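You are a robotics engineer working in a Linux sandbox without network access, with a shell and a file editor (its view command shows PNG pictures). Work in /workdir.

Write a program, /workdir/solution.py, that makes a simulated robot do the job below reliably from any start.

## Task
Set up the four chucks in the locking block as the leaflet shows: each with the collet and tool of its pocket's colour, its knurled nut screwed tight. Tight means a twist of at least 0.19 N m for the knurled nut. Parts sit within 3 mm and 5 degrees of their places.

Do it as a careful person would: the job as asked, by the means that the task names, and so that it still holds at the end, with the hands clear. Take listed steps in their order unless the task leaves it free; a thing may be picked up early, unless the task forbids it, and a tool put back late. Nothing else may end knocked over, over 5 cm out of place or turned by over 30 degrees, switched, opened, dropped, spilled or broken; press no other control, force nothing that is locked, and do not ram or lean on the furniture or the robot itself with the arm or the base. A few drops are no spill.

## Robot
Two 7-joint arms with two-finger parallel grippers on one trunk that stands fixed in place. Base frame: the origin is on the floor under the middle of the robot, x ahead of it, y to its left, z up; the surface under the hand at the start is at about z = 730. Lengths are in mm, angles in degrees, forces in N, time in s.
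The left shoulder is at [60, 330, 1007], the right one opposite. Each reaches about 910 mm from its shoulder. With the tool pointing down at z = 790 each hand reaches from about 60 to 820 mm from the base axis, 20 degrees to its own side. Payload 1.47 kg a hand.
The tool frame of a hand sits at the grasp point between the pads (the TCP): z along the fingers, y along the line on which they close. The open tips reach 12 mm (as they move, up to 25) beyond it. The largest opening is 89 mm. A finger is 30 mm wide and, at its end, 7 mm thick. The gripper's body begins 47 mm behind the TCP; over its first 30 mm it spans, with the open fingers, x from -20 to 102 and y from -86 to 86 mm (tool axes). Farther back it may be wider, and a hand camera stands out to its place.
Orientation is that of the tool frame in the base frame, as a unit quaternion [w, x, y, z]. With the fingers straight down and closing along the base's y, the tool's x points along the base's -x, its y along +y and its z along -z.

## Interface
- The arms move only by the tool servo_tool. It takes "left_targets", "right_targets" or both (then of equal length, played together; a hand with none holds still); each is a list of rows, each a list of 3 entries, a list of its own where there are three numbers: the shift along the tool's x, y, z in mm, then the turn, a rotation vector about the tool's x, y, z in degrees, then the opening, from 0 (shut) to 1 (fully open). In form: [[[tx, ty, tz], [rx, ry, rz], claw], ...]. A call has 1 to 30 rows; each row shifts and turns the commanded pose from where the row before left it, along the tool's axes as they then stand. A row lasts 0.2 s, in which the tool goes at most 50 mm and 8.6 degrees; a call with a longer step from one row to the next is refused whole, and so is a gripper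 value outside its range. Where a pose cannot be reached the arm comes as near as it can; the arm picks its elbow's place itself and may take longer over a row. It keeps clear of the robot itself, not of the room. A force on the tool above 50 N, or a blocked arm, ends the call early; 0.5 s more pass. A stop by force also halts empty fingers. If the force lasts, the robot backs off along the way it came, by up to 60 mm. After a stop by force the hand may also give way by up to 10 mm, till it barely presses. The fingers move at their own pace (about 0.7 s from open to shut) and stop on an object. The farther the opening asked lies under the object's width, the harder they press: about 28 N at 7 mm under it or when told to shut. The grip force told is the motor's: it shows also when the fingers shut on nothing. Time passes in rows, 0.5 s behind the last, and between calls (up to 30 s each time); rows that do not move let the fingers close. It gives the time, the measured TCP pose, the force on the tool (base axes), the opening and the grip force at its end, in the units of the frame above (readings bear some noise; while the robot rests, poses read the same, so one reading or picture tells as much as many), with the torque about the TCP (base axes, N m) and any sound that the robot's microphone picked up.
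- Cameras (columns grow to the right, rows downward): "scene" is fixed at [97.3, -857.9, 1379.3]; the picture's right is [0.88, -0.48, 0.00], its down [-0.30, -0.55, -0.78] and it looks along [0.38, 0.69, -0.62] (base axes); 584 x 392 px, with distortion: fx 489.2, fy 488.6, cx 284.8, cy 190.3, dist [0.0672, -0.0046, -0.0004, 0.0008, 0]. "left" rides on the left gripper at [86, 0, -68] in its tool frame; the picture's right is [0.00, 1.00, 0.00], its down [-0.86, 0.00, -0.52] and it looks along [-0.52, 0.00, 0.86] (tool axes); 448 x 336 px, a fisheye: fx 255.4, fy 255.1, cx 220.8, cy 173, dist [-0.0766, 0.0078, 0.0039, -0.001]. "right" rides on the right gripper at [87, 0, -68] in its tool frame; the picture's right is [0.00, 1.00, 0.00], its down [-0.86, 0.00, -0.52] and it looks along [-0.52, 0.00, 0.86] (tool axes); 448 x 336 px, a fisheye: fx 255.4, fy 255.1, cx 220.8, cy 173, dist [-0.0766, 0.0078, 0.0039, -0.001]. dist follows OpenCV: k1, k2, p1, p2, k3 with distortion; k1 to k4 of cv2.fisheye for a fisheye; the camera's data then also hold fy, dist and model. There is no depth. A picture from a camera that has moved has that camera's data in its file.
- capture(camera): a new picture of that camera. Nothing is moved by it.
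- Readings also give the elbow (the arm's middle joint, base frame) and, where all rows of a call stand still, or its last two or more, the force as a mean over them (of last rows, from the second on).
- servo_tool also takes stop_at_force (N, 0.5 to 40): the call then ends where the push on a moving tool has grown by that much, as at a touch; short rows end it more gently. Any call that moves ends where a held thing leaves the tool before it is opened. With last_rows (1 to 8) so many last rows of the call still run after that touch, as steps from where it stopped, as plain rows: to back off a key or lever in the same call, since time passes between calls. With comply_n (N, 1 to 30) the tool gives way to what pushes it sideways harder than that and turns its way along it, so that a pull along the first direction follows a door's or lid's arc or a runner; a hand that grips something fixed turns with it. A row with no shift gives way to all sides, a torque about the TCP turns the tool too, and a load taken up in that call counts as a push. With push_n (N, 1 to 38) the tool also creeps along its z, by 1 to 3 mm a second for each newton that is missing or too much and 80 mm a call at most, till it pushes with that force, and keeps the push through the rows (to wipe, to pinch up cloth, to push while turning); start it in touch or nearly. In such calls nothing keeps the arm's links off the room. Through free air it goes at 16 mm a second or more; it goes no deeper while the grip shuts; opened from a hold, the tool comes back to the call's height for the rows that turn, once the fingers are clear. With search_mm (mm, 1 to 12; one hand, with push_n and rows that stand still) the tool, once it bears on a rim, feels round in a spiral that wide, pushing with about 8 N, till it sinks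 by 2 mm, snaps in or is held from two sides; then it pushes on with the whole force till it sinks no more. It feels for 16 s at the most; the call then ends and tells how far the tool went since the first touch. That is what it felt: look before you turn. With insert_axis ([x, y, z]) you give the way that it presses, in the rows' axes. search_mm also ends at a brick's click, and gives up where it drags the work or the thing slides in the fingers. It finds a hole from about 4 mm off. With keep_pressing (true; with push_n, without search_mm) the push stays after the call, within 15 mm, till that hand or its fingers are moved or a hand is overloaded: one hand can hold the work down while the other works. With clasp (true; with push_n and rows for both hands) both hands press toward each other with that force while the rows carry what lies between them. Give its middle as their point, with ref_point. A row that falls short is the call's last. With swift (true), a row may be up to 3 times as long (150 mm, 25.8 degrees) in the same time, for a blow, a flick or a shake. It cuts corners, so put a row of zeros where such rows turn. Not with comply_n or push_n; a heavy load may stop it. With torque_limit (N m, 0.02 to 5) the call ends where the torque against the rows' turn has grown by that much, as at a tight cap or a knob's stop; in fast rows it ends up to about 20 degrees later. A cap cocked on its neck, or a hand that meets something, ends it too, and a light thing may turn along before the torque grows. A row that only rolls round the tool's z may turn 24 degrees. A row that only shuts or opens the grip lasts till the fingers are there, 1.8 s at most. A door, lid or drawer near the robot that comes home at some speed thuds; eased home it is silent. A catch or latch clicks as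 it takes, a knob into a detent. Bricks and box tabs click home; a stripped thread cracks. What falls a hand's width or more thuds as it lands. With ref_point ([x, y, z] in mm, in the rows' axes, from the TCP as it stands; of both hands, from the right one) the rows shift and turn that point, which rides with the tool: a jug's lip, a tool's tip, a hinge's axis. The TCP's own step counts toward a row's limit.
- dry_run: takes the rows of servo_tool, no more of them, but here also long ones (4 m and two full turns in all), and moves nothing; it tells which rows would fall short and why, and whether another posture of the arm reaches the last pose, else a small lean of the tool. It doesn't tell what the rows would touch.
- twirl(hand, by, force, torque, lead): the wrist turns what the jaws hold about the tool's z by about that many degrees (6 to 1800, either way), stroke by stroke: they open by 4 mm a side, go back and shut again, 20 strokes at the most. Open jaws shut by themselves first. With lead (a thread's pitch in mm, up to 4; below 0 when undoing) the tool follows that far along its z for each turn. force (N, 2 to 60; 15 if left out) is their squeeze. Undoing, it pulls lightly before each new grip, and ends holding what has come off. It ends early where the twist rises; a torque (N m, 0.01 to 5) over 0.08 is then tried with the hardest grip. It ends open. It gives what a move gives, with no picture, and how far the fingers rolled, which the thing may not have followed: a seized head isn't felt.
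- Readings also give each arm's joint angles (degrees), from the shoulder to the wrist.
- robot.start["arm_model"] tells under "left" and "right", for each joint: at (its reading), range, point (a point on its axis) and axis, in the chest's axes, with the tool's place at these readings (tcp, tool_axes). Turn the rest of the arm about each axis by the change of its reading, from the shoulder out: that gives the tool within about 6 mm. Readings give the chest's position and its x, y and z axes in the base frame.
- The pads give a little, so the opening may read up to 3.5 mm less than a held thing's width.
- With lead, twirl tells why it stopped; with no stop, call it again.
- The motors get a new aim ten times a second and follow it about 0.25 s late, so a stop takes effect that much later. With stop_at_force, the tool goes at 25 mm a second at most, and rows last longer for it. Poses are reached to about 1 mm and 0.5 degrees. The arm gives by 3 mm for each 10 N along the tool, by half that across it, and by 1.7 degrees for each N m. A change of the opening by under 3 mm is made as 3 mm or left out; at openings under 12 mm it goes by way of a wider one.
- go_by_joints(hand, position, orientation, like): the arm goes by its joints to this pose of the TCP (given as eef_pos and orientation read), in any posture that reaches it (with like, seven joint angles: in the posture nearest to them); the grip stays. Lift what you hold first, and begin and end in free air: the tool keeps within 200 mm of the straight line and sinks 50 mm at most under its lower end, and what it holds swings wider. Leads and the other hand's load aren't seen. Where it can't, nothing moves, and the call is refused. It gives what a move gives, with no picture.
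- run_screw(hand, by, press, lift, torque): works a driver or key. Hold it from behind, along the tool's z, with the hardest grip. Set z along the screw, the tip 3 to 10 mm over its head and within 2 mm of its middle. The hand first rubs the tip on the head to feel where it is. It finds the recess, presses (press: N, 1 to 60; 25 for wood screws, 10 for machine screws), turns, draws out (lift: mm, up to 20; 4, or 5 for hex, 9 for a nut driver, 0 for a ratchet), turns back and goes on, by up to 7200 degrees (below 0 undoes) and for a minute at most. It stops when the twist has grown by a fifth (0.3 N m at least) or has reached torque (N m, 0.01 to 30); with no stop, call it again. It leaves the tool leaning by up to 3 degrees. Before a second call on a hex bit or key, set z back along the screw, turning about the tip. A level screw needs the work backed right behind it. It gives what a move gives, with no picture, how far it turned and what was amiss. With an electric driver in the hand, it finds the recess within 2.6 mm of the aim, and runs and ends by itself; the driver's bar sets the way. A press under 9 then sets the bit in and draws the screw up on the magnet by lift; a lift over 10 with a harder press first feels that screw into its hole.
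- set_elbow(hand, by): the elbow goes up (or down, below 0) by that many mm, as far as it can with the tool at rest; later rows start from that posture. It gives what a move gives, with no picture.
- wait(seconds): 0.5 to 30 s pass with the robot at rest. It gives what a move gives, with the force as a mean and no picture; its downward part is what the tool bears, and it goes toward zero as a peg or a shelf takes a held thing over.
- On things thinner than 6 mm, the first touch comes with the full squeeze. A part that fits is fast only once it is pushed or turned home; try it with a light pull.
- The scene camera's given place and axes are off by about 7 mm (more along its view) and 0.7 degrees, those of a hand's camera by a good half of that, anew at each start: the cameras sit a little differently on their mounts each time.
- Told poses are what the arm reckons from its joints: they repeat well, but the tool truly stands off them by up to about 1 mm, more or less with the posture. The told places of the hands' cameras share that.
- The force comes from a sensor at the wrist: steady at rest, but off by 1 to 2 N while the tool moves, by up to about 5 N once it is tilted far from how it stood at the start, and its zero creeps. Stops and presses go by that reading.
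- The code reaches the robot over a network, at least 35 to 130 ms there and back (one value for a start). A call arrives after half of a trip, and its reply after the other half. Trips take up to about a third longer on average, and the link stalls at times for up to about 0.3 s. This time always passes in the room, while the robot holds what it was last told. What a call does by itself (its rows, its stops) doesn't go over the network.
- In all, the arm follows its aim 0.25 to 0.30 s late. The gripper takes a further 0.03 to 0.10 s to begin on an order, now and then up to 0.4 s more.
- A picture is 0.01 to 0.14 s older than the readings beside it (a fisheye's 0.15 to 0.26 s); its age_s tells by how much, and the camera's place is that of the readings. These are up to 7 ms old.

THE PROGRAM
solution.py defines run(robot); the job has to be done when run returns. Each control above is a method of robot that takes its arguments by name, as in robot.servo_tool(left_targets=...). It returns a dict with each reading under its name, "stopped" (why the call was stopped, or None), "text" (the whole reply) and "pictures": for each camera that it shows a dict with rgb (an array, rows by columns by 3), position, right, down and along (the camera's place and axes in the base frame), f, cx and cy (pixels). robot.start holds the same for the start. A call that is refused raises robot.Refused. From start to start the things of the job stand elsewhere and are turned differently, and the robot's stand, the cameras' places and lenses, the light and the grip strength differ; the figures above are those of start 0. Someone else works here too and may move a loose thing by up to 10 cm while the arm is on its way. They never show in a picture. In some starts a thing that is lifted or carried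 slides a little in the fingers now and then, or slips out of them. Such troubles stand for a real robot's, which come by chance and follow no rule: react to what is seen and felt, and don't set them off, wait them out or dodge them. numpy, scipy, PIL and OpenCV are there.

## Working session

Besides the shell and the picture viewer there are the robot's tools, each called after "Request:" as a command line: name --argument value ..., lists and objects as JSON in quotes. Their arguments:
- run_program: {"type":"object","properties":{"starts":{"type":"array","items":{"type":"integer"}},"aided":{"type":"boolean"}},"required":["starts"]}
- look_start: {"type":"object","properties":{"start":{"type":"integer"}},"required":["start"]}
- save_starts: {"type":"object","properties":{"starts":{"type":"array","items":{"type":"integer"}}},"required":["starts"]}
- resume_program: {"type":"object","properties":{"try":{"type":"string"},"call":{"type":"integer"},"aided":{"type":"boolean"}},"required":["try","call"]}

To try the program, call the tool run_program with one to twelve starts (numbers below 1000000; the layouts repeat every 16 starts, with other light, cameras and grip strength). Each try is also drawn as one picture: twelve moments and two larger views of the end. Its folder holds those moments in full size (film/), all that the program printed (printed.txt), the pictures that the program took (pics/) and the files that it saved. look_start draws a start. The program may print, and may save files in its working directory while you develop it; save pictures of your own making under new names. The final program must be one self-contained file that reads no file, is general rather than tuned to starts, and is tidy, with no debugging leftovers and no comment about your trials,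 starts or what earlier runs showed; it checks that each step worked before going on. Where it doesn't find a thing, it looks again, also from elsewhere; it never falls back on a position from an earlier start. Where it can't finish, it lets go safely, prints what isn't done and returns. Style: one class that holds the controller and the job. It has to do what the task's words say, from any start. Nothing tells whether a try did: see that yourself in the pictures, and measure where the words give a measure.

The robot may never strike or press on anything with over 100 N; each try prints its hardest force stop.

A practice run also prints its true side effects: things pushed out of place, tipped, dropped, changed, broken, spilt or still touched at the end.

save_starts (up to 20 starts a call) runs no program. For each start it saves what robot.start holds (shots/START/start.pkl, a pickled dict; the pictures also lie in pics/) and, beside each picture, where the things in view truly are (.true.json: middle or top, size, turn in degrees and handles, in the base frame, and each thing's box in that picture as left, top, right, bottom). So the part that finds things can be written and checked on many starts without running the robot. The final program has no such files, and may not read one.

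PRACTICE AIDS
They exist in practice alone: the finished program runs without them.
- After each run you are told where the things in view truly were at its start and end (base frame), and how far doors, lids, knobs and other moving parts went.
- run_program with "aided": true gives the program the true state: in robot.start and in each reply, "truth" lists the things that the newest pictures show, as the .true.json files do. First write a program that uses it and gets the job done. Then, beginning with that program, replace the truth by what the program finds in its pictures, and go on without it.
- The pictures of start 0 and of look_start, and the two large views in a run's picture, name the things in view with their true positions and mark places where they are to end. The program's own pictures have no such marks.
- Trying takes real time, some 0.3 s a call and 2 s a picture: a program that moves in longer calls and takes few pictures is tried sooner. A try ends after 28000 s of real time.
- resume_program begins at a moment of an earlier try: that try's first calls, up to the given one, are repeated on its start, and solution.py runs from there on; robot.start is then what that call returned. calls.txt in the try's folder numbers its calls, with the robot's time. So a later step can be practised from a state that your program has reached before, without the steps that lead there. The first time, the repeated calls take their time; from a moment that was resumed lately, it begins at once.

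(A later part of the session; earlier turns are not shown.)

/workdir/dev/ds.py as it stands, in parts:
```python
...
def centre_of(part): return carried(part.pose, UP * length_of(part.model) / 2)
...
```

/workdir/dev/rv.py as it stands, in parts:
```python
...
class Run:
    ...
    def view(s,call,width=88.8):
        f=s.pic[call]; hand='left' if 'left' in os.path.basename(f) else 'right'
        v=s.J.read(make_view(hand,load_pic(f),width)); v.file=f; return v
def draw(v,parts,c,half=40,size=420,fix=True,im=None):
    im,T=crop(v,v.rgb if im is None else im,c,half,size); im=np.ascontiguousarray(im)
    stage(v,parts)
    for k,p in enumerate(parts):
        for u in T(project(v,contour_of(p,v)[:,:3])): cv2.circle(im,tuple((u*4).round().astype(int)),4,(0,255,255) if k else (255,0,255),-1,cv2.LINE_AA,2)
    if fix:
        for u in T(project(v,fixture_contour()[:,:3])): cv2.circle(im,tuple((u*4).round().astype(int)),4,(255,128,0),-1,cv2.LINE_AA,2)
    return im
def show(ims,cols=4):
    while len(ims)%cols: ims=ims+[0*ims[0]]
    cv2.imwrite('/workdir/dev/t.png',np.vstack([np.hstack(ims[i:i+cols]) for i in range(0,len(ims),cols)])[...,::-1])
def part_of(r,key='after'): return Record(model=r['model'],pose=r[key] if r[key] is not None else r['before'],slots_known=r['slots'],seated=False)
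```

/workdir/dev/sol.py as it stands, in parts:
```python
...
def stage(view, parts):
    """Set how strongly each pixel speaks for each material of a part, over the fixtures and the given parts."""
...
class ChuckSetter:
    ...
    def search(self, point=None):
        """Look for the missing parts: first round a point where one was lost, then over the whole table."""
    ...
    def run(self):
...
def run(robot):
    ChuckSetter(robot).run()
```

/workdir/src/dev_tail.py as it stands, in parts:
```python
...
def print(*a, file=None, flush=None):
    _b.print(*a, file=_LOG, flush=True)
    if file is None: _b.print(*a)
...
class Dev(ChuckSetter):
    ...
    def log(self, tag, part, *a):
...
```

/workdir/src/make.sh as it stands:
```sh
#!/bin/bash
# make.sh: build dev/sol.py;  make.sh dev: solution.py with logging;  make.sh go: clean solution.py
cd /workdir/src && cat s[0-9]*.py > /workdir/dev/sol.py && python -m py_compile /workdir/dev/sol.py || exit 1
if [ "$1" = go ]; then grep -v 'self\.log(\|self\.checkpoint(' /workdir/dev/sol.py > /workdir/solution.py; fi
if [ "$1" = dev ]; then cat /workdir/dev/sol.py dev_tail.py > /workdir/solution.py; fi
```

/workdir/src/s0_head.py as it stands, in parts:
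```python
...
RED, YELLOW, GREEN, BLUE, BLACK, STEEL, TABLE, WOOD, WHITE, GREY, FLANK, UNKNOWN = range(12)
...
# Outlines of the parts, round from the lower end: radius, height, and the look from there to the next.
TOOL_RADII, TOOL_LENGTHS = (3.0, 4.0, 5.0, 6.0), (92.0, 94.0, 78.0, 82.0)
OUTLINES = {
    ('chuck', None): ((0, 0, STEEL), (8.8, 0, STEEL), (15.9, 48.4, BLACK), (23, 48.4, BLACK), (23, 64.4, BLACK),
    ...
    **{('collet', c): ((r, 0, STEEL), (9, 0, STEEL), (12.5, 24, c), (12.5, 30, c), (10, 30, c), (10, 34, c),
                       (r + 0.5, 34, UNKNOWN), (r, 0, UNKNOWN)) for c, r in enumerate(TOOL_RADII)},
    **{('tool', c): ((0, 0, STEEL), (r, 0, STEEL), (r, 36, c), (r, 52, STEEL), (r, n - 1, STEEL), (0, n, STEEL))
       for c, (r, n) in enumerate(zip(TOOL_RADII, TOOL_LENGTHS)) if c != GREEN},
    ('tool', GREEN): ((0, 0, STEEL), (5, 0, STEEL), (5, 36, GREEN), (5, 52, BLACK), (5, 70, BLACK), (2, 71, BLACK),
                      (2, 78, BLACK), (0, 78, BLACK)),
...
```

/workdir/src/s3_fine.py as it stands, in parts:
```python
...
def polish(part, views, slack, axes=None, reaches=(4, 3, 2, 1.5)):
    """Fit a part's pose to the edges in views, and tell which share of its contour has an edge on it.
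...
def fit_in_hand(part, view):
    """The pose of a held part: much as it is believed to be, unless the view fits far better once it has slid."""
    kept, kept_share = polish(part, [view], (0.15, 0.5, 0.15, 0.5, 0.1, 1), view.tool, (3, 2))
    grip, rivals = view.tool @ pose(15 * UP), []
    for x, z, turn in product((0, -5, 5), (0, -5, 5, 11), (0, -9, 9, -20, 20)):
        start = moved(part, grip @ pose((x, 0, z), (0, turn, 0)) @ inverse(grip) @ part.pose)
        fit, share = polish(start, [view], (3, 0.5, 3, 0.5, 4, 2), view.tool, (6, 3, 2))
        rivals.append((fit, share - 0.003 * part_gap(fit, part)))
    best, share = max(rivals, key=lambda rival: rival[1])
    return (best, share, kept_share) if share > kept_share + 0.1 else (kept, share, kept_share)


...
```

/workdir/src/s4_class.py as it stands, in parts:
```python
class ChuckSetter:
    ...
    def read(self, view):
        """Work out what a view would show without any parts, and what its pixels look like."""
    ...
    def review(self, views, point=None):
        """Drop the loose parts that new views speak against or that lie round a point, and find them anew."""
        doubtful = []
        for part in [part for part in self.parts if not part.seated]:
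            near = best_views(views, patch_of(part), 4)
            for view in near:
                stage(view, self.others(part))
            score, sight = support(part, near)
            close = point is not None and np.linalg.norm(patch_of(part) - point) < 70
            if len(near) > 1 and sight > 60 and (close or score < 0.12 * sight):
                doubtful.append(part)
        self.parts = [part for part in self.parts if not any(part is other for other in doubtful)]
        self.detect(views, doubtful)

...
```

```bash
cd /workdir; cut -c1-170 runs/016_start0/log.txt | head -60
```

```text
== checkpoint chuck call 344 cpu 1
== checkpoint collet call 344 cpu 1
== checkpoint tool call 344 cpu 1
== checkpoint 0344 call 344 cpu 1
#353 t560 seen blue tool: [  40. -205.   41.] err [0.1 0.3 0.4] tilt 0.0/0 0.59 216 349
#353 t560 plan blue tool: at [  40.  -205.3   41. ] tilt 0 right cost 4 slant 0 open 32 -> [   0.  -112.5   76. ] True
#357 t566 track blue tool: mv [0.4 0.  0. ] rot [-0.  0. -0.] err [0.5 0.4 0.4] tilt 0.0/0 0.46 212 348
#362 t572 track blue tool: mv [-0.   0.1  0. ] rot [ 0. -0. -0.] err [0.5 0.3 0.4] tilt 0.0/0 0.52 269 444
#363 t573 shut blue tool: w 11.5 g 28
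#366 t576 hold blue tool: mv [-3.  -0.3  3.7] rot [ 0.1 -0.4  0.1] err [-1.7 -0.3 -3.6] tilt 0.7/0 0.81 0.66
#371 t582 hold blue tool: mv [ 0. -0. -0.] rot [-0.  0. -0.] err [-2.2 -0.9 -3.1] tilt 0.3/0 0.88 0.86
#371 t582 shift blue tool: [0.1 0.2 0. ]
#379 t592 down blue tool: (0, 0, 0) True 30.1
#385 t600 down blue tool: (-1.5, 0, 0) True 30.0
#394 t609 down blue tool: (1.5, 0, 0) True 30.2
#399 t616 down blue tool: (0, 1.4, 0) True 30.3
#406 t623 down blue tool: (0, -1.4, 0) True 30.3
#415 t637 down blue tool: (-3, 0, 0) False -3.6
#419 t641 check blue tool: mv [-0.   0.1  3.9] rot [ 0.3 -0.4  0. ] err [-0.1  0.9 -3.5] tilt 0.5/0 0.32 140 260
== checkpoint 0419 call 419 cpu 6
#428 t651 seen blue tool: [   1. -114.  116.] err [ 0.6 -0.2 -0.2] tilt 4.0/0 0.52 117 295
y", line 1630, in attempt
    action()
    ~~~~~~^^
  File "solution.py", line 1628, in <lambda>
    for action in (lambda: step(*arguments), self.recover, self.recover):
                           ~~~~^^^^^^^^^^^^
  File "solution.py", line 1748, in advance
    ChuckSetter.advance(self, part)
    ~~~~~~~~~~~~~~~~~~~^^^^^^^^^^^^
  File "solution.py", line 1578, in advance
    part = self.inspect(part)
  File "solution.py", line 1571, in inspect
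    self.review(self.close_views(point, 4, views, part), point)
    ~~~~~~~~~~~^^^^^^^^^^^^^^^^^^^^^^^^^^^^^^^^^^^^^^^^^^^^^^^^
  File "solution.py", line 1007, in review
    near = best_views(views, patch_of(part), 4)
  File "solution.py", line 453, in best_views
    showing = [view for view in views if pixels_in_sight(view, point + 8 * UP)[2]]
                                         ~~~~~~~~~~~~~~~^^^^^^^^^^^^^^^^^^^^^^
  File "solution.py", line 410, in pixels_in_sight
    return rows, columns, np.einsum('...k,...k', offset, offset) < view.open_to[rows, columns].astype(np.float32) ** 2
                                                                   ^^^^^^^^^^^^
AttributeError: 'types.SimpleNamespace' object has no attribute 'open_to'

== checkpoint end call 434 cpu 8
real 60 s
```

```bash
cd /workdir/dev && cat > t9.py <<'EOF'
from rv import *
R=Run('016_start0'); ims=[]
for r in R.rec:
    if r['tag'] in ('hold','check','seen','track'):
        v=R.view(r['pic'][0],r['width']); p=part_of(r,'before')
        if r['pic'][0] in (362,366,419,428): ims.append(draw(v,[p]+r['others'],centre_of(p),38,480,False))
        print(r['tag'],r['pic'])
R=Run('014_start0')
for r in R.rec:
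    if r['tag'] in ('hold','track') and r['model']==('tool',1):
        v=R.view(r['pic'][0],r['width']); p=part_of(r,'before'); ims.append(draw(v,[p]+r['others'],centre_of(p),42,480,False))
show(ims,4)
EOF
python t9.py
```

```text
seen (353, 'right')
track (357, 'right')
track (362, 'right')
hold (366, 'right')
hold (371, 'right')
check (419, 'right')
seen (428, 'right')
```

View /workdir/dev/t.png

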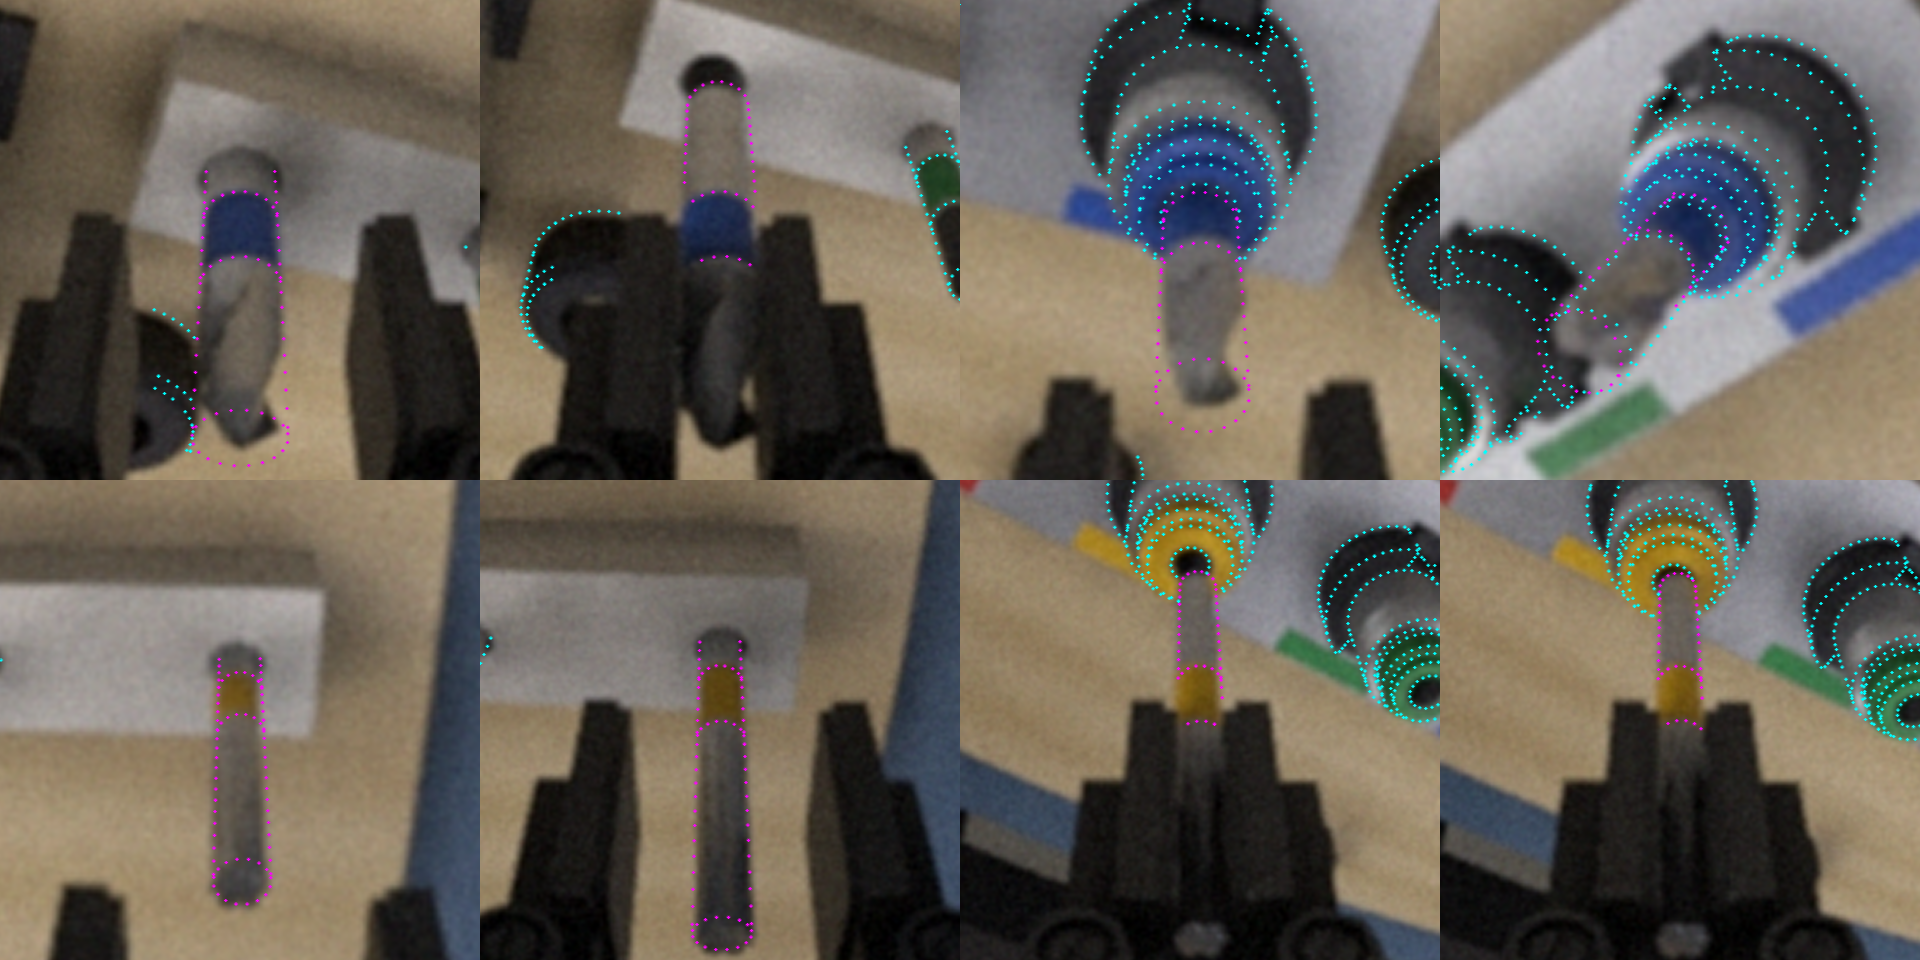

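```bash
cd /workdir/src && cat > /tmp/p.py <<'EOF'
s = open('s0_head.py').read()
old = s[s.index("    **{('tool', c)"):s.index("    ('tool', GREEN)")]
s = s.replace(old, '''    **{('tool', c): ((0, 0, STEEL), (r, 0, STEEL), (r, 36, c), (r, 52, STEEL), (r, end - point, STEEL), (0, end, STEEL))
       for c, r, end, point in ((RED, 3, 92, 2), (YELLOW, 4, 94, 1), (BLUE, 6, 82, 6))},
''')
s = s.replace("TOOL_RADII, TOOL_LENGTHS = (3.0, 4.0, 5.0, 6.0), (92.0, 94.0, 78.0, 82.0)\n", "")
s = s.replace("enumerate(TOOL_RADII)", "enumerate((3, 4, 5, 6))")
open('s0_head.py', 'w').write(s)
s = open('s3_fine.py').read()
s = s.replace("fit, share = polish(start, [view], (3, 0.5, 3, 0.5, 4, 2), view.tool, (6, 3, 2))", "fit, share = polish(start, [view], (0.5, 0.5, 1.5, 0.5, 2, 2), view.tool, (6, 3, 2))")
s = s.replace("product((0, -5, 5), (0, -5, 5, 11), (0, -9, 9, -20, 20))", "product((0,), (0, -5, 5, 11), (0, -7, 7, -15, 15))")
s = s.replace("share > kept_share + 0.1", "share > kept_share + 0.22")
open('s3_fine.py', 'w').write(s)
s = open('s4_class.py').read()
s = s.replace('''        doubtful = []
        for part in [part''', '''        doubtful = []
        for view in views:
            stage(view, [])
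        for part in [part''')
open('s4_class.py', 'w').write(s)
EOF
python /tmp/p.py; ./make.sh dev; rm ../dev/resume.txt
```

```text
(no output)
```

Request:
run_program --starts '[0,1,2,3]' --aided true

```text
start 0: the program ran to its end; ended at 1575 s after 876 calls; force stops 0; side effects: none; picture: runs/017_start0/film.png
truly, at the start (base frame, mm): collet chuck middle [378.0, 18.0, 788.0], turned -18.0 degrees; red collet middle [304.0, 209.0, 759.0], turned 66.0 degrees; twist drill middle [529.0, -375.0, 788.0], turned -90.0 degrees; collet chuck middle [306.0, 266.0, 788.0], turned 93.0 degrees; yellow collet middle [387.0, -202.0, 759.0], turned 56.0 degrees; reamer middle [529.0, -425.0, 789.0], turned -90.0 degrees; collet chuck middle [320.0, -81.0, 788.0], turned 142.0 degrees; green collet middle [373.0, 130.0, 759.0], turned -14.0 degrees; edge finder middle [529.0, -325.0, 781.0], turned -90.0 degrees; collet chuck middle [591.0, 55.0, 788.0], turned 125.0 degrees; blue collet middle [601.0, 140.0, 759.0], turned 23.0 degrees; spot drill middle [529.0, -275.0, 783.0], turned -90.0 degrees; knurled nut middle [330.0, -189.0, 753.0], turned 13.0 degrees; knurled nut middle [591.0, -179.0, 753.0], turned -54.0 degrees; knurled nut middle [321.0, -466.0, 753.0], turned -29.0 degrees; knurled nut middle [450.0, -269.0, 753.0], turned 124.0 degrees
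truly, at the end (base frame, mm): collet chuck middle [489.0, -33.0, 794.0], turned -88.0 degrees; red collet middle [489.0, 42.0, 835.0], turned 50.0 degrees; twist drill middle [489.0, 41.0, 864.0], turned -63.0 degrees; collet chuck middle [489.0, 42.0, 794.0], turned 88.0 degrees; yellow collet middle [489.0, -33.0, 835.0], turned 41.0 degrees; reamer middle [489.0, -33.0, 865.0], turned -45.0 degrees; collet chuck middle [489.0, -183.0, 794.0], turned 92.0 degrees; green collet middle [489.0, -108.0, 835.0], turned -67.0 degrees; edge finder middle [489.0, -108.0, 857.0], turned -76.0 degrees; collet chuck middle [489.0, -108.0, 794.0], turned 92.0 degrees; blue collet middle [489.0, -182.0, 835.0], turned 22.0 degrees; spot drill middle [489.0, -182.0, 859.0], turned -90.0 degrees; knurled nut middle [489.0, -183.0, 841.0], turned 12.0 degrees; knurled nut middle [489.0, 42.0, 841.0], turned 12.0 degrees; knurled nut middle [489.0, -33.0, 841.0], turned -43.0 degrees; knurled nut middle [489.0, -108.0, 841.0], turned -131.0 degrees
Trouble: there is no clear way for the right hand
Trouble: there is no clear way for the right hand
Trouble: there is no clear way for the right hand
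   #818 STOP twirl: the twist at the wrist rose to the torque asked for
   #829 STOP twirl: the twist at the wrist rose to the torque asked for
   #859 STOP twirl: the twist at the wrist rose to the torque asked for
   #872 STOP twirl: the twist at the wrist rose to the torque asked for
All four chucks are set up and their nuts are tight.
real 1099 s

start 1: the program ran to its end; ended at 1618 s after 886 calls; force stops 0; side effects: none; picture: runs/017_start1/film.png
truly, at the start (base frame, mm): collet chuck middle [380.0, 328.0, 788.0], turned 146.0 degrees; red collet middle [400.0, -43.0, 759.0], turned -76.0 degrees; twist drill middle [579.0, -375.0, 788.0], turned -90.0 degrees; collet chuck middle [338.0, 50.0, 776.0], turned -127.0 degrees; yellow collet middle [420.0, 34.0, 759.0], turned -99.0 degrees; reamer middle [579.0, -425.0, 789.0], turned -90.0 degrees; collet chuck middle [609.0, 376.0, 753.0], turned 179.0 degrees; green collet middle [617.0, 49.0, 759.0], turned -88.0 degrees; edge finder middle [579.0, -325.0, 781.0], turned -90.0 degrees; collet chuck middle [450.0, -125.0, 788.0], turned 31.0 degrees; blue collet middle [635.0, 129.0, 759.0], turned -36.0 degrees; spot drill middle [579.0, -275.0, 783.0], turned -90.0 degrees; knurled nut middle [531.0, -296.0, 753.0], turned -103.0 degrees; knurled nut middle [677.0, -355.0, 750.0], turned -106.0 degrees; knurled nut middle [383.0, -427.0, 753.0], turned -117.0 degrees; knurled nut middle [535.0, -409.0, 753.0], turned -158.0 degrees
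truly, at the end (base frame, mm): collet chuck middle [539.0, -108.0, 794.0], turned 92.0 degrees; red collet middle [539.0, 43.0, 835.0], turned -114.0 degrees; twist drill middle [539.0, 42.0, 864.0], turned -61.0 degrees; collet chuck middle [539.0, 42.0, 794.0], turned -88.0 degrees; yellow collet middle [420.0, 34.0, 759.0], turned -99.0 degrees; reamer middle [579.0, -425.0, 789.0], turned -90.0 degrees; collet chuck middle [391.0, -100.0, 763.0], turned 158.0 degrees; green collet middle [539.0, -107.0, 835.0], turned -98.0 degrees; edge finder middle [538.0, -107.0, 857.0], turned -76.0 degrees; collet chuck middle [539.0, -183.0, 794.0], turned -92.0 degrees; blue collet middle [539.0, -182.0, 835.0], turned -59.0 degrees; spot drill middle [539.0, -182.0, 859.0], turned -93.0 degrees; knurled nut middle [539.0, -183.0, 841.0], turned -97.0 degrees; knurled nut middle [677.0, -355.0, 750.0], turned -106.0 degrees; knurled nut middle [539.0, 42.0, 841.0], turned -163.0 degrees; knurled nut middle [539.0, -108.0, 841.0], turned -147.0 degrees
Trouble: there is no clear way for the left hand
Trouble: the chuck is no longer where it was
Trouble: the chuck is no longer where it was
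Trouble: the chuck is no longer where it was
Trouble: the chuck is no longer where it was
Trouble: the chuck is no longer where it was
Trouble: the chuck is no longer where it was
Trouble: the chuck is no longer where it was
Trouble: the chuck is no longer where it was
Trouble: the chuck is no longer where it was
Trouble: the chuck is no longer where it was
Trouble: the chuck is no longer where it was
Trouble: the chuck is no longer where it was
   #857 STOP twirl: the twist at the wrist rose to the torque asked for
   #870 STOP twirl: the twist at the wrist rose to the torque asked for
   #882 STOP twirl: the twist at the wrist rose to the torque asked for
Not done: the yellow pocket lacks its chuck, collet, tool, nut.
real 1091 s

start 2: the program ran to its end; ended at 1650 s after 1033 calls; force stops 1, the hardest at 50 N; side effects: none; picture: runs/017_start2/film.png
truly, at the start (base frame, mm): collet chuck middle [373.0, 394.0, 776.0], turned 22.0 degrees; red collet middle [287.0, 385.0, 747.0], turned -128.0 degrees; twist drill middle [529.0, -325.0, 788.0], turned -90.0 degrees; collet chuck middle [423.0, 430.0, 751.0], turned 45.0 degrees; yellow collet middle [286.0, 260.0, 747.0], turned -25.0 degrees; reamer middle [529.0, -375.0, 789.0], turned -90.0 degrees; collet chuck middle [581.0, 122.0, 788.0], turned 179.0 degrees; green collet middle [329.0, 12.0, 759.0], turned -137.0 degrees; edge finder middle [529.0, -275.0, 781.0], turned -90.0 degrees; collet chuck middle [608.0, 351.0, 788.0], turned 123.0 degrees; blue collet middle [315.0, 174.0, 759.0], turned -73.0 degrees; spot drill middle [529.0, -225.0, 783.0], turned -90.0 degrees; knurled nut middle [419.0, -336.0, 753.0], turned 12.0 degrees; knurled nut middle [288.0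, -65.0, 749.0], turned 127.0 degrees; knurled nut middle [401.0, -68.0, 753.0], turned 15.0 degrees; knurled nut middle [584.0, -261.0, 753.0], turned -174.0 degrees
truly, at the end (base frame, mm): collet chuck middle [490.0, -54.0, 794.0], turned -91.0 degrees; red collet middle [287.0, 385.0, 747.0], turned -128.0 degrees; twist drill middle [529.0, -322.0, 788.0], turned -90.0 degrees; collet chuck middle [490.0, 21.0, 794.0], turned 91.0 degrees; yellow collet middle [490.0, 20.0, 835.0], turned -36.0 degrees; reamer middle [490.0, 20.0, 865.0], turned -58.0 degrees; collet chuck middle [489.0, -129.0, 794.0], turned 88.0 degrees; green collet middle [490.0, -55.0, 835.0], turned -128.0 degrees; edge finder middle [490.0, -55.0, 857.0], turned -78.0 degrees; collet chuck middle [490.0, 96.0, 794.0], turned 90.0 degrees; blue collet middle [489.0, -129.0, 835.0], turned -101.0 degrees; spot drill middle [489.0, -129.0, 859.0], turned -93.0 degrees; knurled nut middle [489.0, -129.0, 841.0], turned 55.0 degrees; knurled nut middle [288.0, -64.0, 749.0], turned 129.0 degrees; knurled nut middle [490.0, -54.0, 841.0], turned -92.0 degrees; knurled nut middle [490.0, 21.0, 841.0], turned -161.0 degrees
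Trouble: the chuck is no longer where it was
   #240 STOP go_by_joints: stopped (right hand): the force on the tool passed its limit at 50 N (the readings are from after the stop); the commanded pose is now the measured on
Trouble: a move ended early: stopped (right hand): the force on the tool passed its limit at 50 N (the readings are from after the stop); the commanded pose is now the measured one
Trouble: the red collet is no longer where it was
Trouble: it found no way there; nothing moved
Trouble: it found no way there; nothing moved
Trouble: it found no way there; nothing moved
Trouble: it found no way there; nothing moved
Trouble: it found no way there; nothing moved
   #936 STOP twirl: the twist at the wrist rose to the torque asked for
   #960 STOP twirl: the twist at the wrist rose to the torque asked for
   #973 STOP twirl: the twist at the wrist rose to the torque asked for
   #982 STOP twirl: the twist at the wrist rose to the torque asked for
   #994 STOP twirl: the twist at the wrist rose to the torque asked for
   #1009 STOP twirl: the twist at the wrist rose to the torque asked for
   #1019 STOP twirl: the twist at the wrist rose to the torque asked for
   #1029 STOP twirl: the twist at the wrist rose to the torque asked for
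Not done: the red pocket lacks its collet, tool, nut.
Not done: the nut in the yellow pocket is not known to be tight.
Not done: the nut in the green pocket is not known to be tight.
Not done: the nut in the blue pocket is not known to be tight.
real 1123 s

start 3: the program ran to its end; ended at 966 s after 565 calls; force stops 0; side effects: none; picture: runs/017_start3/film.png
truly, at the start (base frame, mm): collet chuck middle [675.0, -43.0, 788.0], turned -162.0 degrees; red collet middle [458.0, -132.0, 759.0], turned -99.0 degrees; twist drill middle [629.0, -425.0, 788.0], turned -90.0 degrees; collet chuck middle [428.0, 271.0, 788.0], turned 154.0 degrees; yellow collet middle [419.0, -21.0, 759.0], turned -90.0 degrees; reamer middle [629.0, -475.0, 789.0], turned -90.0 degrees; collet chuck middle [539.0, 125.0, 791.0], turned -90.0 degrees; green collet middle [686.0, 118.0, 759.0], turned 15.0 degrees; edge finder middle [629.0, -375.0, 781.0], turned -90.0 degrees; collet chuck middle [610.0, 62.0, 786.0], turned 180.0 degrees; blue collet middle [715.0, 20.0, 759.0], turned 84.0 degrees; spot drill middle [629.0, -325.0, 783.0], turned -90.0 degrees; knurled nut middle [684.0, -165.0, 753.0], turned -53.0 degrees; knurled nut middle [387.0, -140.0, 749.0], turned 80.0 degrees; knurled nut middle [442.0, -508.0, 753.0], turned 61.0 degrees; knurled nut middle [440.0, -227.0, 753.0], turned 113.0 degrees
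truly, at the end (base frame, mm): collet chuck middle [589.0, -233.0, 794.0], turned 89.0 degrees; red collet middle [458.0, -132.0, 759.0], turned -99.0 degrees; twist drill middle [629.0, -425.0, 788.0], turned -90.0 degrees; collet chuck middle [589.0, -83.0, 794.0], turned 91.0 degrees; yellow collet middle [588.0, -83.0, 835.0], turned -81.0 degrees; reamer middle [588.0, -83.0, 865.0], turned -60.0 degrees; collet chuck middle [539.0, 125.0, 791.0], turned -90.0 degrees; green collet middle [686.0, 118.0, 759.0], turned 15.0 degrees; edge finder middle [629.0, -375.0, 781.0], turned -90.0 degrees; collet chuck middle [610.0, 62.0, 786.0], turned 180.0 degrees; blue collet middle [589.0, -233.0, 835.0], turned 69.0 degrees; spot drill middle [589.0, -233.0, 859.0], turned -93.0 degrees; knurled nut middle [589.0, -83.0, 841.0], turned -40.0 degrees; knurled nut middle [387.0, -140.0, 749.0], turned 80.0 degrees; knurled nut middle [442.0, -508.0, 753.0], turned 61.0 degrees; knurled nut middle [589.0, -233.0, 841.0], turned 59.0 degrees
Trouble: no hand can take the chuck
Trouble: no hand can take the chuck
Trouble: no hand can take the chuck
Trouble: no hand can take the chuck
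Trouble: no hand can take the chuck
Trouble: no hand can take the chuck
Trouble: no hand can take the chuck
Trouble: no hand can take the chuck
Trouble: no hand can take the chuck
Trouble: no hand can take the chuck
Trouble: no hand can take the chuck
Trouble: no hand can take the chuck
Trouble: no hand can take the chuck
Trouble: no hand can take the chuck
   #539 STOP twirl: the twist at the wrist rose to the torque asked for
   #561 STOP twirl: the twist at the wrist rose to the torque asked for
Not done: the red pocket lacks its chuck, collet, tool, nut.
Not done: the green pocket lacks its chuck, collet, tool, nut.
real 622 s
```

```bash
cd /workdir; cat > dev/odd.py <<'EOF'
# odd.py run... : the unusual lines of the logs
import sys,re,numpy as np
def vec(s,k):
    m=re.search(k+r' \[([^\]]*)\]',s); return np.array(m.group(1).split(),float) if m else np.zeros(3)
for d in sys.argv[1:]:
    print('=====',d); last=None; plan=None
    for l in open(f'/workdir/runs/{d}/log.txt'):
        l=re.sub(r'\[ +','[',re.sub(' +',' ',l.rstrip())); w=l.split()
        if not w or l.startswith('==') or l.startswith('site') or 'STOP twirl' in l: continue
        tag=w[2] if l.startswith('#') else ''
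        odd=True
        def tl():
            m=re.search(r'tilt ([\d.]+)/(\d+)',l); return abs(float(m.group(1))-float(m.group(2))) if m else 0
        if tag=='plan': plan=l; odd=float(re.search(r'cost (\d+)',l).group(1))>22 or 'False' in l
        elif tag in('shut',): odd=False
        elif tag=='shift': odd=np.abs(vec(l,':')).max()>1
        elif tag=='down': odd='(0, 0, 0)' not in l or float(w[-1])>2 or float(w[-1])<-2
        elif tag=='twirl': odd='rose' not in l or not 3.5<float(w[-1])<5.5
        elif tag in('found','seen','track'): odd=np.abs(vec(l,'err')).max()>(2.5 if tag=='found' else 1.8) or tl()>4 or float(w[-3])<0.36 or float(w[-2])<0.3*float(w[-1]) or np.abs(vec(l,'mv')).max()>1.5
        elif tag=='check': odd=np.abs(vec(l,'mv')).max()>1.5 or float(w[-3])<0.36 or float(w[-2])<0.25*float(w[-1])
        elif tag=='hold': odd=np.abs(vec(l,'err')).max()>1.8 or tl()>2.5 or float(w[-2])-float(w[-1])>0.15 or float(w[-1])<0.4
        if odd and l!=last: print(l[:175]); last=l
EOF
python dev/odd.py 017_start0 017_start1 | head -90
```

```text
===== 017_start0
#61 t111 found nut: [-169. -387. 21.] err [-0.2 9.7 11.1] tilt 25.8/0 0.55 180 1156
#112 t212 hold chuck: mv [0.3 0.3 0.2] rot [0. -0. 0.1] err [-1.6 0.7 -0.5] tilt 0.3/0 spin -0.3 0.68 0.51
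#127 t234 check chuck: mv [-0.3 -0.2 0.5] rot [0.1 1. 0. ] err [-1. 0.9 -0.9] tilt 1.0/0 spin -1.0 0.60 499 2041
#278 t437 hold green collet: mv [0.1 -0.1 0.1] rot [-0. 0. 0.] err [-2.2 0.9 0.1] tilt 0.2/0 0.36 0.23
#283 t443 hold green collet: mv [0.1 0.2 0.1] rot [0. 0. -0.] err [-0.9 0.6 -0.1] tilt 0.2/0 0.51 0.35
#312 t481 hold blue collet: mv [0.1 0.3 0.1] rot [0. 0. 0.] err [-1.9 0.8 -0.8] tilt 0.2/0 0.65 0.60
#470 t698 seen nut: [-159. -119. 10.] err [0.2 0.4 -0.2] tilt 5.1/0 0.45 953 1479
#476 t707 found nut: [-159. -119. 10.] err [-0. 0.4 -0.6] tilt 5.8/0 0.42 940 1443
#482 t721 track nut: mv [-1.4 -0.2 1. ] rot [0.1 1.5 -0. ] err [-1.9 1.6 -2.4] tilt 4.3/0 0.41 1237 1487
#486 t726 track nut: mv [-1.1 0.1 -0.4] rot [-0.5 4.4 0. ] err [-2.8 2.3 -2. ] tilt 0.4/0 0.47 1376 1534
#491 t732 hold nut: mv [0.4 0.3 0.8] rot [0.1 0.6 -0. ] err [-2.8 2.5 -2.3] tilt 0.6/0 0.46 0.23
#496 t738 hold nut: mv [-0. 0.1 -0. ] rot [0.1 0. 0. ] err [-2.3 2.8 -2.2] tilt 0.2/1 0.60 0.56
#522 t780 hold nut: mv [-0. -0.3 -0. ] rot [0. 0. 0.] err [0. 1.5 0.7] tilt 0.2/0 0.52 0.34
#527 t787 hold nut: mv [0. -0.1 0. ] rot [0. -0. 0.] err [-1.3 0. 1. ] tilt 0.2/0 0.40 0.25
#530 t795 down nut: (0, 0, 0) True 4.6
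#535 t801 down nut: (-1.5, 0, 0) True 0.7
#547 t816 seen nut: [102. -109. 10.] err [0.1 0.4 -0.5] tilt 4.8/0 0.47 1064 1477
#553 t828 found nut: [102. -109. 10.] err [0.1 0.3 -0.5] tilt 5.0/0 0.47 883 1430
#561 t840 track nut: mv [-1.1 0. -0. ] rot [0.1 -1.2 -0. ] err [-2. 1.8 -1.3] tilt 2.5/0 0.56 1341 1538
#571 t854 hold nut: mv [-0.1 -0.3 -0.1] rot [0. -0. 0.] err [-2.3 -0.9 -1.1] tilt 0.2/3 0.44 0.40
#577 t864 down nut: (0, 0, 0) False 2.9
#583 t871 down nut: (-1.5, 0, 0) False 1.0
#601 t895 found nut: [-168. -396. 10.] err [0.4 -0.2 -0.7] tilt 5.1/0 0.44 530 1427
#609 t906 track nut: mv [-1.1 -0.1 0.4] rot [-0. -1.5 -0. ] err [-0.9 -2.2 -1.8] tilt 2.6/0 0.50 1121 1526
#614 t912 hold nut: mv [-0.1 -0.3 -0.1] rot [0. 0. 0.] err [-0.6 -2.3 -1.3] tilt 2.6/1 0.49 0.47
#621 t926 down nut: (0, 0, 0) False 2.2
#625 t931 check nut: mv [0.2 0.5 2.8] rot [0.1 0.2 -0. ] err [-2.7 -1.2 -4.2] tilt 0.3/10 0.44 657 1234
#632 t938 seen nut: [3. 39. 104.] err [-0.4 0.2 -1.4] tilt 0.0/10 0.49 697 1279
#636 t943 track nut: mv [-2.1 0. -0. ] rot [0. -0. -0.] err [-2.2 -0.9 -1.4] tilt 0.0/10 0.43 829 1285
#642 t950 track nut: mv [-0.8 0.3 -0. ] rot [-0. 0. 0.] err [-2.8 -1.5 -1.3] tilt 0.0/10 0.37 984 1305
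#646 t956 hold nut: mv [-0.1 -0.3 -0.1] rot [-0. -0. -0.] err [-2.4 -1.4 -1.9] tilt 0.1/10 0.42 0.27
#651 t960 hold nut: mv [-0.1 -0. -0. ] rot [-0.1 -0. -0. ] err [-2.5 -1.6 -2. ] tilt 0.2/10 0.42 0.29
#659 t974 check nut: mv [0.1 0.4 2.3] rot [-0.1 0.3 -0. ] err [-3. -0.2 -3.7] tilt 0.3/10 0.43 562 1248
#666 t981 seen nut: [2. 38. 104.] err [-0.9 0.8 -1.4] tilt 0.0/10 0.48 757 1290
#670 t986 track nut: mv [-1.3 0.2 0. ] rot [-0. 0. -0.] err [-1.9 -0. -1.4] tilt 0.0/10 0.41 820 1292
#674 t991 track nut: mv [-1.1 0.2 -0. ] rot [0. -0. 0.] err [-2.7 -0.7 -1.4] tilt 0.0/10 0.36 924 1315
#679 t997 hold nut: mv [-0.1 -0.2 -0.1] rot [-0. -0. -0.] err [-2.5 -1.4 -1.5] tilt 0.4/10 0.44 0.26
#684 t1002 hold nut: mv [-0.1 -0.1 -0.1] rot [-0. -0. -0.] err [-2.3 -1. -1.8] tilt 0.2/10 0.43 0.28
#684 t1002 shift nut: [-0.1 -1.2 0. ]
#692 t1016 check nut: mv [0.3 0.2 3.2] rot [0. 0.2 0. ] err [-2.9 -1. -5.5] tilt 0.2/10 0.46 616 1248
#699 t1024 seen nut: [3. 39. 104.] err [-0.5 0.4 -2.3] tilt 0.0/10 0.49 713 1272
#703 t1029 track nut: mv [-2.2 0.3 0. ] rot [-0. -0. -0.] err [-2.3 -0.9 -2.3] tilt 0.0/10 0.45 839 1285
#707 t1033 track nut: mv [-0.5 0.3 -0. ] rot [0. 0. 0.] err [-2.6 -1.4 -2.3] tilt 0.0/10 0.37 964 1305
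#711 t1039 hold nut: mv [-0.1 -0.2 -0.1] rot [0. -0. -0.] err [-2.3 -1.5 -2.1] tilt 0.4/10 0.41 0.26
#716 t1043 hold nut: mv [-0.1 -0.1 -0. ] rot [-0.1 -0. 0. ] err [-2.7 -1.9 -1.6] tilt 0.3/10 0.40 0.27
#727 t1061 check nut: mv [0.1 0.4 2.3] rot [0.1 0.5 -0. ] err [-2. -0.2 -3.6] tilt 0.5/10 0.43 584 1248
#734 t1068 seen nut: [2. 38. 104.] err [0.2 0.5 -1.4] tilt 0.0/10 0.48 725 1285
#738 t1073 track nut: mv [-1.7 -0.1 0. ] rot [0. 0. -0.] err [-1.1 -0.6 -1.4] tilt 0.0/10 0.41 817 1292
#742 t1078 track nut: mv [-0.7 0. -0. ] rot [0. 0. 0.] err [-1.6 -1.2 -1.4] tilt 0.0/10 0.37 852 1297
#747 t1084 hold nut: mv [-0.1 -0.2 -0.1] rot [0. -0. 0.] err [-1.6 -2. -1.1] tilt 0.1/10 0.45 0.31
#752 t1089 hold nut: mv [-0.1 -0.1 -0.1] rot [0. -0. 0.] err [-1.4 -1.5 -1.6] tilt 0.2/10 0.44 0.33
#760 t1103 check nut: mv [0.2 0.9 2.2] rot [0.3 0.3 0. ] err [-2.5 -0.4 -3.6] tilt 0.4/10 0.38 624 1248
#767 t1111 seen nut: [3. 38. 104.] err [-0.2 0.7 -1.4] tilt 0.0/10 0.48 746 1288
#771 t1116 track nut: mv [-1.8 -0. -0. ] rot [0. -0. 0.] err [-1.8 -0.1 -1.3] tilt 0.0/10 0.39 871 1285
#775 t1120 track nut: mv [-1. 0.2 -0. ] rot [0. 0. 0.] err [-2.6 -0.8 -1.3] tilt 0.0/10 0.38 922 1307
#784 t1130 hold nut: mv [-0.1 -0.2 -0.1] rot [-0. -0. -0.] err [-2.6 -1. -1.2] tilt 0.2/10 0.43 0.27
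#789 t1134 hold nut: mv [-0.1 -0.1 -0. ] rot [-0. -0. 0.] err [-2.3 -0.8 -1.8] tilt 0.2/10 0.42 0.26
#805 t1226 twirl nut: None 1080.0 5.1
#808 t1229 check nut: mv [-0.1 -0.1 1.6] rot [-0. 0.9 0. ] err [-0.2 1.1 -0.9] tilt 0.9/0 0.42 624 1220
Trouble: there is no clear way for the right hand
#818 t1260 twirl nut: the twist at the wrist rose to the torque asked for 10.0 -0.5
#840 t1426 twirl nut: None 1000.0 3.4
#849 t1500 twirl nut: None 960.0 1.6
#859 t1537 twirl nut: the twist at the wrist rose to the torque asked for 84.0 0.0
#872 t1569 twirl nut: the twist at the wrist rose to the torque asked for 111.0 0.6
#875 t1572 check nut: mv [-0.1 -0. 1.9] rot [0.1 0.8 -0. ] err [-0.1 1.1 -1.2] tilt 0.8/0 0.40 557 1176
All four chucks are set up and their nuts are tight.
real 1099 s
===== 017_start1
#67 t115 found nut: [138. -285. 10.] err [0.2 -0.2 2.3] tilt 35.6/31 0.50 687 1311
#187 t303 found chuck: [242. 225. 36.] err [242.2 110.5 -16.7] tilt 155.5/0 spin 2.7 0.17 1916 2774
#187 t303 plan chuck: at [70.4 446.4 11.2] tilt 90 left cost 31 slant -30 open 52 -> [0. 37.5 6. ] True
#193 t313 track chuck: mv [0.8 -0.5 1.8] rot [0.2 4.7 0.1] err [0.8 -2.8 0.1] tilt 94.7/90 spin 86.9 0.48 2028 2942
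#202 t324 hold chuck: mv [-0. 0. -0.] rot [-0.1 0. 0.1] err [1. -7.5 17.2] tilt 89.9/59 spin -61.9 0.13 0.06
Trouble: there is no clear way for the left hand
#221 t360 plan chuck: at [-144.7 -33.9 40.3] tilt 90 right cost 38 slant 60 open 52 -> [0. 37.5 6. ] True
#225 t368 track chuck: mv [0.4 -0.8 -0.2] rot [0.1 -0.6 -0.2] err [2.9 -3. 19.9] tilt 90.8/74 spin -69.4 0.13 -605.91 2105
Trouble: the chuck is no longer where it was
#238 t386 plan chuck: at [-144.7 -33.9 40.3] tilt 90 right cost 39 slant -30 open 52 -> [0. 37.5 6. ] True
#242 t392 track chuck: mv [-0.3 0.2 -0.3] rot [2.4 1.8 -1.2] err [4. -3.1 20.2] tilt 92.0/74 spin -67.5 0.19 776 2942
Trouble: the chuck is no longer where it was
#256 t415 plan chuck: at [-144.7 -33.9 40.3] tilt 90 left cost 46 slant -60 open 52 -> [0. 37.5 6. ] True
#261 t429 track chuck: mv [0.5 -1.1 0.6] rot [-1.3 -2.5 1.3] err [3.7 -5.8 18.1] tilt 87.4/74 spin -68.1 0.19 706 2852
Trouble: the chuck is no longer where it was
#274 t451 plan chuck: at [-144.7 -33.9 40.3] tilt 90 right cost 48 slant 60 open 52 -> [0. 37.5 6. ] True
#278 t464 track chuck: mv [0.3 -0.3 -0.1] rot [-0.1 1.4 -0.5] err [3.4 -3.1 19.8] tilt 88.8/74 spin -67.9 0.16 -492.81 2105
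Trouble: the chuck is no longer where it was
#291 t487 plan chuck: at [-144.7 -33.9 40.3] tilt 90 right cost 50 slant 60 open 52 -> [0. 37.5 6. ] True
#295 t498 track chuck: mv [0.6 -0.9 -0.8] rot [-0.2 1.4 -0.6] err [2.9 -2.5 19.9] tilt 89.1/74 spin -67.2 0.13 -577.85 2115
```

```bash
cd /workdir; python dev/odd.py 017_start1 | tail -n +42 | grep -v nut | head -20; python dev/odd.py 017_start2 017_start3 | grep -v ' nut' | head -60; grep -B3 -A3 '#240' runs/017_start2/log.txt | cut -c1-200
```

```text
#416 t717 track chuck: mv [-0. -0.3 -0.2] rot [0.6 -0.6 0.4] err [3.4 -3.1 19.3] tilt 88.6/74 spin -65.2 0.14 -671.18 1813
Trouble: the chuck is no longer where it was
#429 t735 plan chuck: at [-144.5 -33.6 39.4] tilt 88 left cost 49 slant -90 open 52 -> [0. 37.5 11. ] False
#433 t749 track chuck: mv [0.1 0.2 -0.3] rot [0.6 -0.3 -3.7] err [3.4 -4.7 18. ] tilt 87.9/74 spin -60.2 0.18 513 2940
Trouble: the chuck is no longer where it was
#455 t776 hold green collet: mv [-0.1 -0.2 -0.1] rot [-0.1 -0. 0. ] err [0.2 -0.4 0.2] tilt 0.7/0 0.52 0.32
#489 t821 hold blue collet: mv [0.3 -0.1 -2. ] rot [-0.1 -0.1 -0.4] err [0.6 -0.7 2. ] tilt 0.3/0 0.55 0.28
#494 t828 hold blue collet: mv [0. -0. 0.] rot [0. 0. 0.] err [0.3 -1.3 2. ] tilt 0.3/0 0.56 0.54
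#498 t835 down blue collet: (0, 0, 0) False 3.5
#502 t838 check blue collet: mv [0.5 -0.8 -2.1] rot [-0.1 0.5 -0. ] err [0.1 -1.3 1.5] tilt 0.5/0 0.54 339 447
#575 t932 check blue tool: mv [0.1 -0.3 -0.4] rot [-0.6 0.4 -0. ] err [1.4 -0.9 1.1] tilt 0.8/0 0.34 139 261
#638 t1013 down green tool: (0, 0, 0) True 33.7
#647 t1027 down green tool: (-1.5, 0, 0) True -0.1
real 1091 s
===== 017_start2
#131 t225 check chuck: mv [-0.1 -0.7 0.5] rot [-0.3 0.9 -0. ] err [-1.5 1. -1.5] tilt 0.9/0 spin -0.2 0.59 313 2041
#149 t245 hold chuck: mv [-0.2 0.4 -0.1] rot [-0.3 0. 0.1] err [-1.5 0.2 -1.4] tilt 0.4/0 spin -0.8 0.57 0.38
#164 t266 check chuck: mv [-0.1 -0.7 0.1] rot [-0.1 0.9 0.1] err [-1.3 0.1 -1.1] tilt 0.9/0 spin -0.3 0.62 444 2029
#183 t296 track chuck: mv [-0.8 0.4 0.4] rot [-0.4 0.4 0.5] err [-1.1 -1.4 -0.2] tilt 73.2/74 spin 32.4 0.60 -149.27 1704
Trouble: the chuck is no longer where it was
#197 t314 plan chuck: at [-67.7 448.9 9.5] tilt 74 left cost 26 slant -15 open 52 -> [0. 37.5 6. ] True
#209 t330 hold chuck: mv [-3.6 0.5 -0.1] rot [0.5 -9.1 1.1] err [-1.2 -1.2 0.3] tilt 64.4/64 spin 25.2 0.55 0.23
#214 t338 hold chuck: mv [-0.1 0.1 -0. ] rot [0.3 -0. 0.2] err [-1.5 0.5 -0.6] tilt 0.4/2 spin 2.3 0.68 0.53
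#222 t349 down chuck: (0, 0, 0) True 5.3
#227 t356 down chuck: (0, 0, 3) False 0.8
#231 t360 check chuck: mv [-0.4 -0.4 -0.3] rot [-0.2 1.1 -0.1] err [-1.1 -0.1 -0.7] tilt 1.1/0 spin -0.2 0.61 371 2061
 #240 STOP go_by_joints: stopped (right hand): the force on the tool passed its limit at 50 N (the readings are from after the stop); the commanded pose is now the measured on
Trouble: a move ended early: stopped (right hand): the force on the tool passed its limit at 50 N (the readings are from after the stop); the commanded pose is now the measure
#272 t420 down blue collet: (0, 0, 0) False 2.7
#276 t424 check blue collet: mv [0.1 -1.2 2. ] rot [-0.2 0.1 0. ] err [-1.1 -1.4 -2.1] tilt 0.3/0 0.33 237 407
#317 t475 check yellow collet: mv [-0. -0.2 0.7] rot [0.1 -0.1 -0. ] err [-0.8 -3.3 -0.8] tilt 0.1/0 0.19 260 472
#324 t485 seen yellow collet: [-1. 38. 88.] err [-2.2 -2.8 -6.3] tilt 3.1/0 0.49 286 454
#343 t510 track green collet: mv [-0.7 0. -0. ] rot [0. 0. -0.] err [-1.9 2.1 -0.8] tilt 0.0/0 0.55 415 702
#348 t514 hold green collet: mv [0. 0.7 0. ] rot [-0.1 0. -0. ] err [-2.3 1.8 -1. ] tilt 0.4/0 0.53 0.50
#353 t520 hold green collet: mv [0. 0.1 0. ] rot [0.1 0. 0. ] err [-2.2 1.7 -1.3] tilt 0.3/1 0.53 0.48
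#356 t527 down green collet: (0, 0, 0) True 6.3
#360 t531 check green collet: mv [-0. -0.5 0. ] rot [0. 0.1 0. ] err [-2.4 -2.9 -1.1] tilt 0.1/0 0.24 198 462
#388 t567 down green collet: (0, 0, 0) True 2.5
#392 t570 check green collet: mv [0.1 -0.8 2.9] rot [-0. -0. 0.] err [-2. -2.7 -3.1] tilt 0.1/0 0.25 310 428
#415 t593 shift green collet: [-1.1 0.1 0. ]
#426 t606 check green collet: mv [0.1 -0.9 2.8] rot [-0.1 -0. 0. ] err [-2. -2.6 -3. ] tilt 0.1/0 0.24 286 428
#444 t625 hold green collet: mv [0.1 0.2 0.1] rot [0. 0. 0.] err [-0.9 -1. -0.5] tilt 0.1/0 0.49 0.39
#449 t629 shift green collet: [-1.2 0.1 0. ]
#457 t640 check green collet: mv [0.1 -1.3 3. ] rot [-0.1 0. -0. ] err [-2.1 -2.3 -3.2] tilt 0.1/0 0.30 316 428
#489 t674 check green collet: mv [0.1 -1.2 1.8] rot [-0. 0. -0.] err [-1.1 -1.3 -1.9] tilt 0.0/0 0.37 326 446
#505 t695 track red collet: mv [-1.5 -0.1 0.3] rot [0. -0. 0.] err [-3.2 -0.9 -0.9] tilt 0.0/0 0.43 -11.90 474
Trouble: the red collet is no longer where it was
Trouble: it found no way there; nothing moved
#573 t782 shift yellow tool: [-0.1 1.1 0. ]
#614 t834 down blue tool: (0, 0, 0) True 33.6
#619 t840 down blue tool: (-1.5, 0, 0) True 33.9
#628 t853 down blue tool: (1.5, 0, 0) True -0.1
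#632 t856 check blue tool: mv [0.1 -0.4 2.6] rot [-0.7 0.1 -0. ] err [-1.6 -2. -2.7] tilt 0.8/0 0.22 113 250
#648 t874 track blue tool: mv [-0.1 -0.2 -0. ] rot [0. -0. 0.] err [-0.1 0. -0.1] tilt 0.0/0 0.49 100 382
#657 t882 shift blue tool: [0.3 1.7 0. ]
#667 t896 check blue tool: mv [0.1 -0.6 2. ] rot [-0.7 0. 0. ] err [-0.9 -1.9 -2.2] tilt 0.7/0 0.33 110 247
#708 t943 hold green tool: mv [0. -0.1 0. ] rot [0.1 0. -0. ] err [-1.9 -0.1 -0.5] tilt 0.1/0 0.70 0.67
#708 t943 shift green tool: [0.2 2.2 0. ]
#719 t958 check green tool: mv [0.1 -0.7 2. ] rot [-1.2 -0.1 0. ] err [-1.9 -2. -2.2] tilt 1.2/0 0.39 92 195
real 1123 s
===== 017_start3
#70 t122 found chuck: [25. 175. 46.] err [4. -6.8 2.2] tilt 141.6/28 spin -73.9 0.22 1108 2277
#146 t246 seen chuck: [-50. 245. 49.] err [0.1 0. 0.3] tilt 0.0/0 spin 0.6 0.59 -111.97 1769
Trouble: no hand can take the chuck
#158 t264 seen chuck: [-50. 245. 49.] err [-0.1 0.1 0.1] tilt 0.0/0 spin 0.6 0.64 -187.08 1792
Trouble: no hand can take the chuck
#171 t280 seen chuck: [-50. 245. 49.] err [-0. -0.1 0.1] tilt 0.0/0 spin 0.6 0.58 -95.86 1787
Trouble: no hand can take the chuck
#183 t298 seen chuck: [-50. 245. 49.] err [-0. 0.1 0.4] tilt 0.0/0 spin 0.6 0.68 -172.40 1781
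Trouble: no hand can take the chuck
#196 t315 seen chuck: [-50. 245. 49.] err [0.1 0. 0.2] tilt 0.0/0 spin 0.6 0.61 -76.15 1766
Trouble: no hand can take the chuck
#208 t333 seen chuck: [-50. 245. 49.] err [0. 0. 0.1] tilt 0.0/0 spin 0.6 0.65 -186.77 1760
Trouble: no hand can take the chuck
== checkpoint 0231 call 231 cpu 65
#238 t368 seen red collet: [-203.  404.    5.] err [-1.3  0.1 -1. ] tilt 0.0/0 0.73 384 641
#238 t368 plan red collet: at [-203.4  404.     5.1] tilt 0 right cost 12 slant 15 open 45 -> [  0.  112.5  76. ] True
   #240 STOP go_by_joints: stopped (right hand): the force on the tool passed its limit at 50 N (the readings are from after the stop); the commanded pose is now the measured on
Trouble: a move ended early: stopped (right hand): the force on the tool passed its limit at 50 N (the readings are from after the stop); the commanded pose is now the measured one
== checkpoint 0241 call 241 cpu 67
#248 t387 seen blue collet: [-174.  196.   17.] err [-0.8  0.5 -0.9] tilt 0.0/0 0.74 516 565
```

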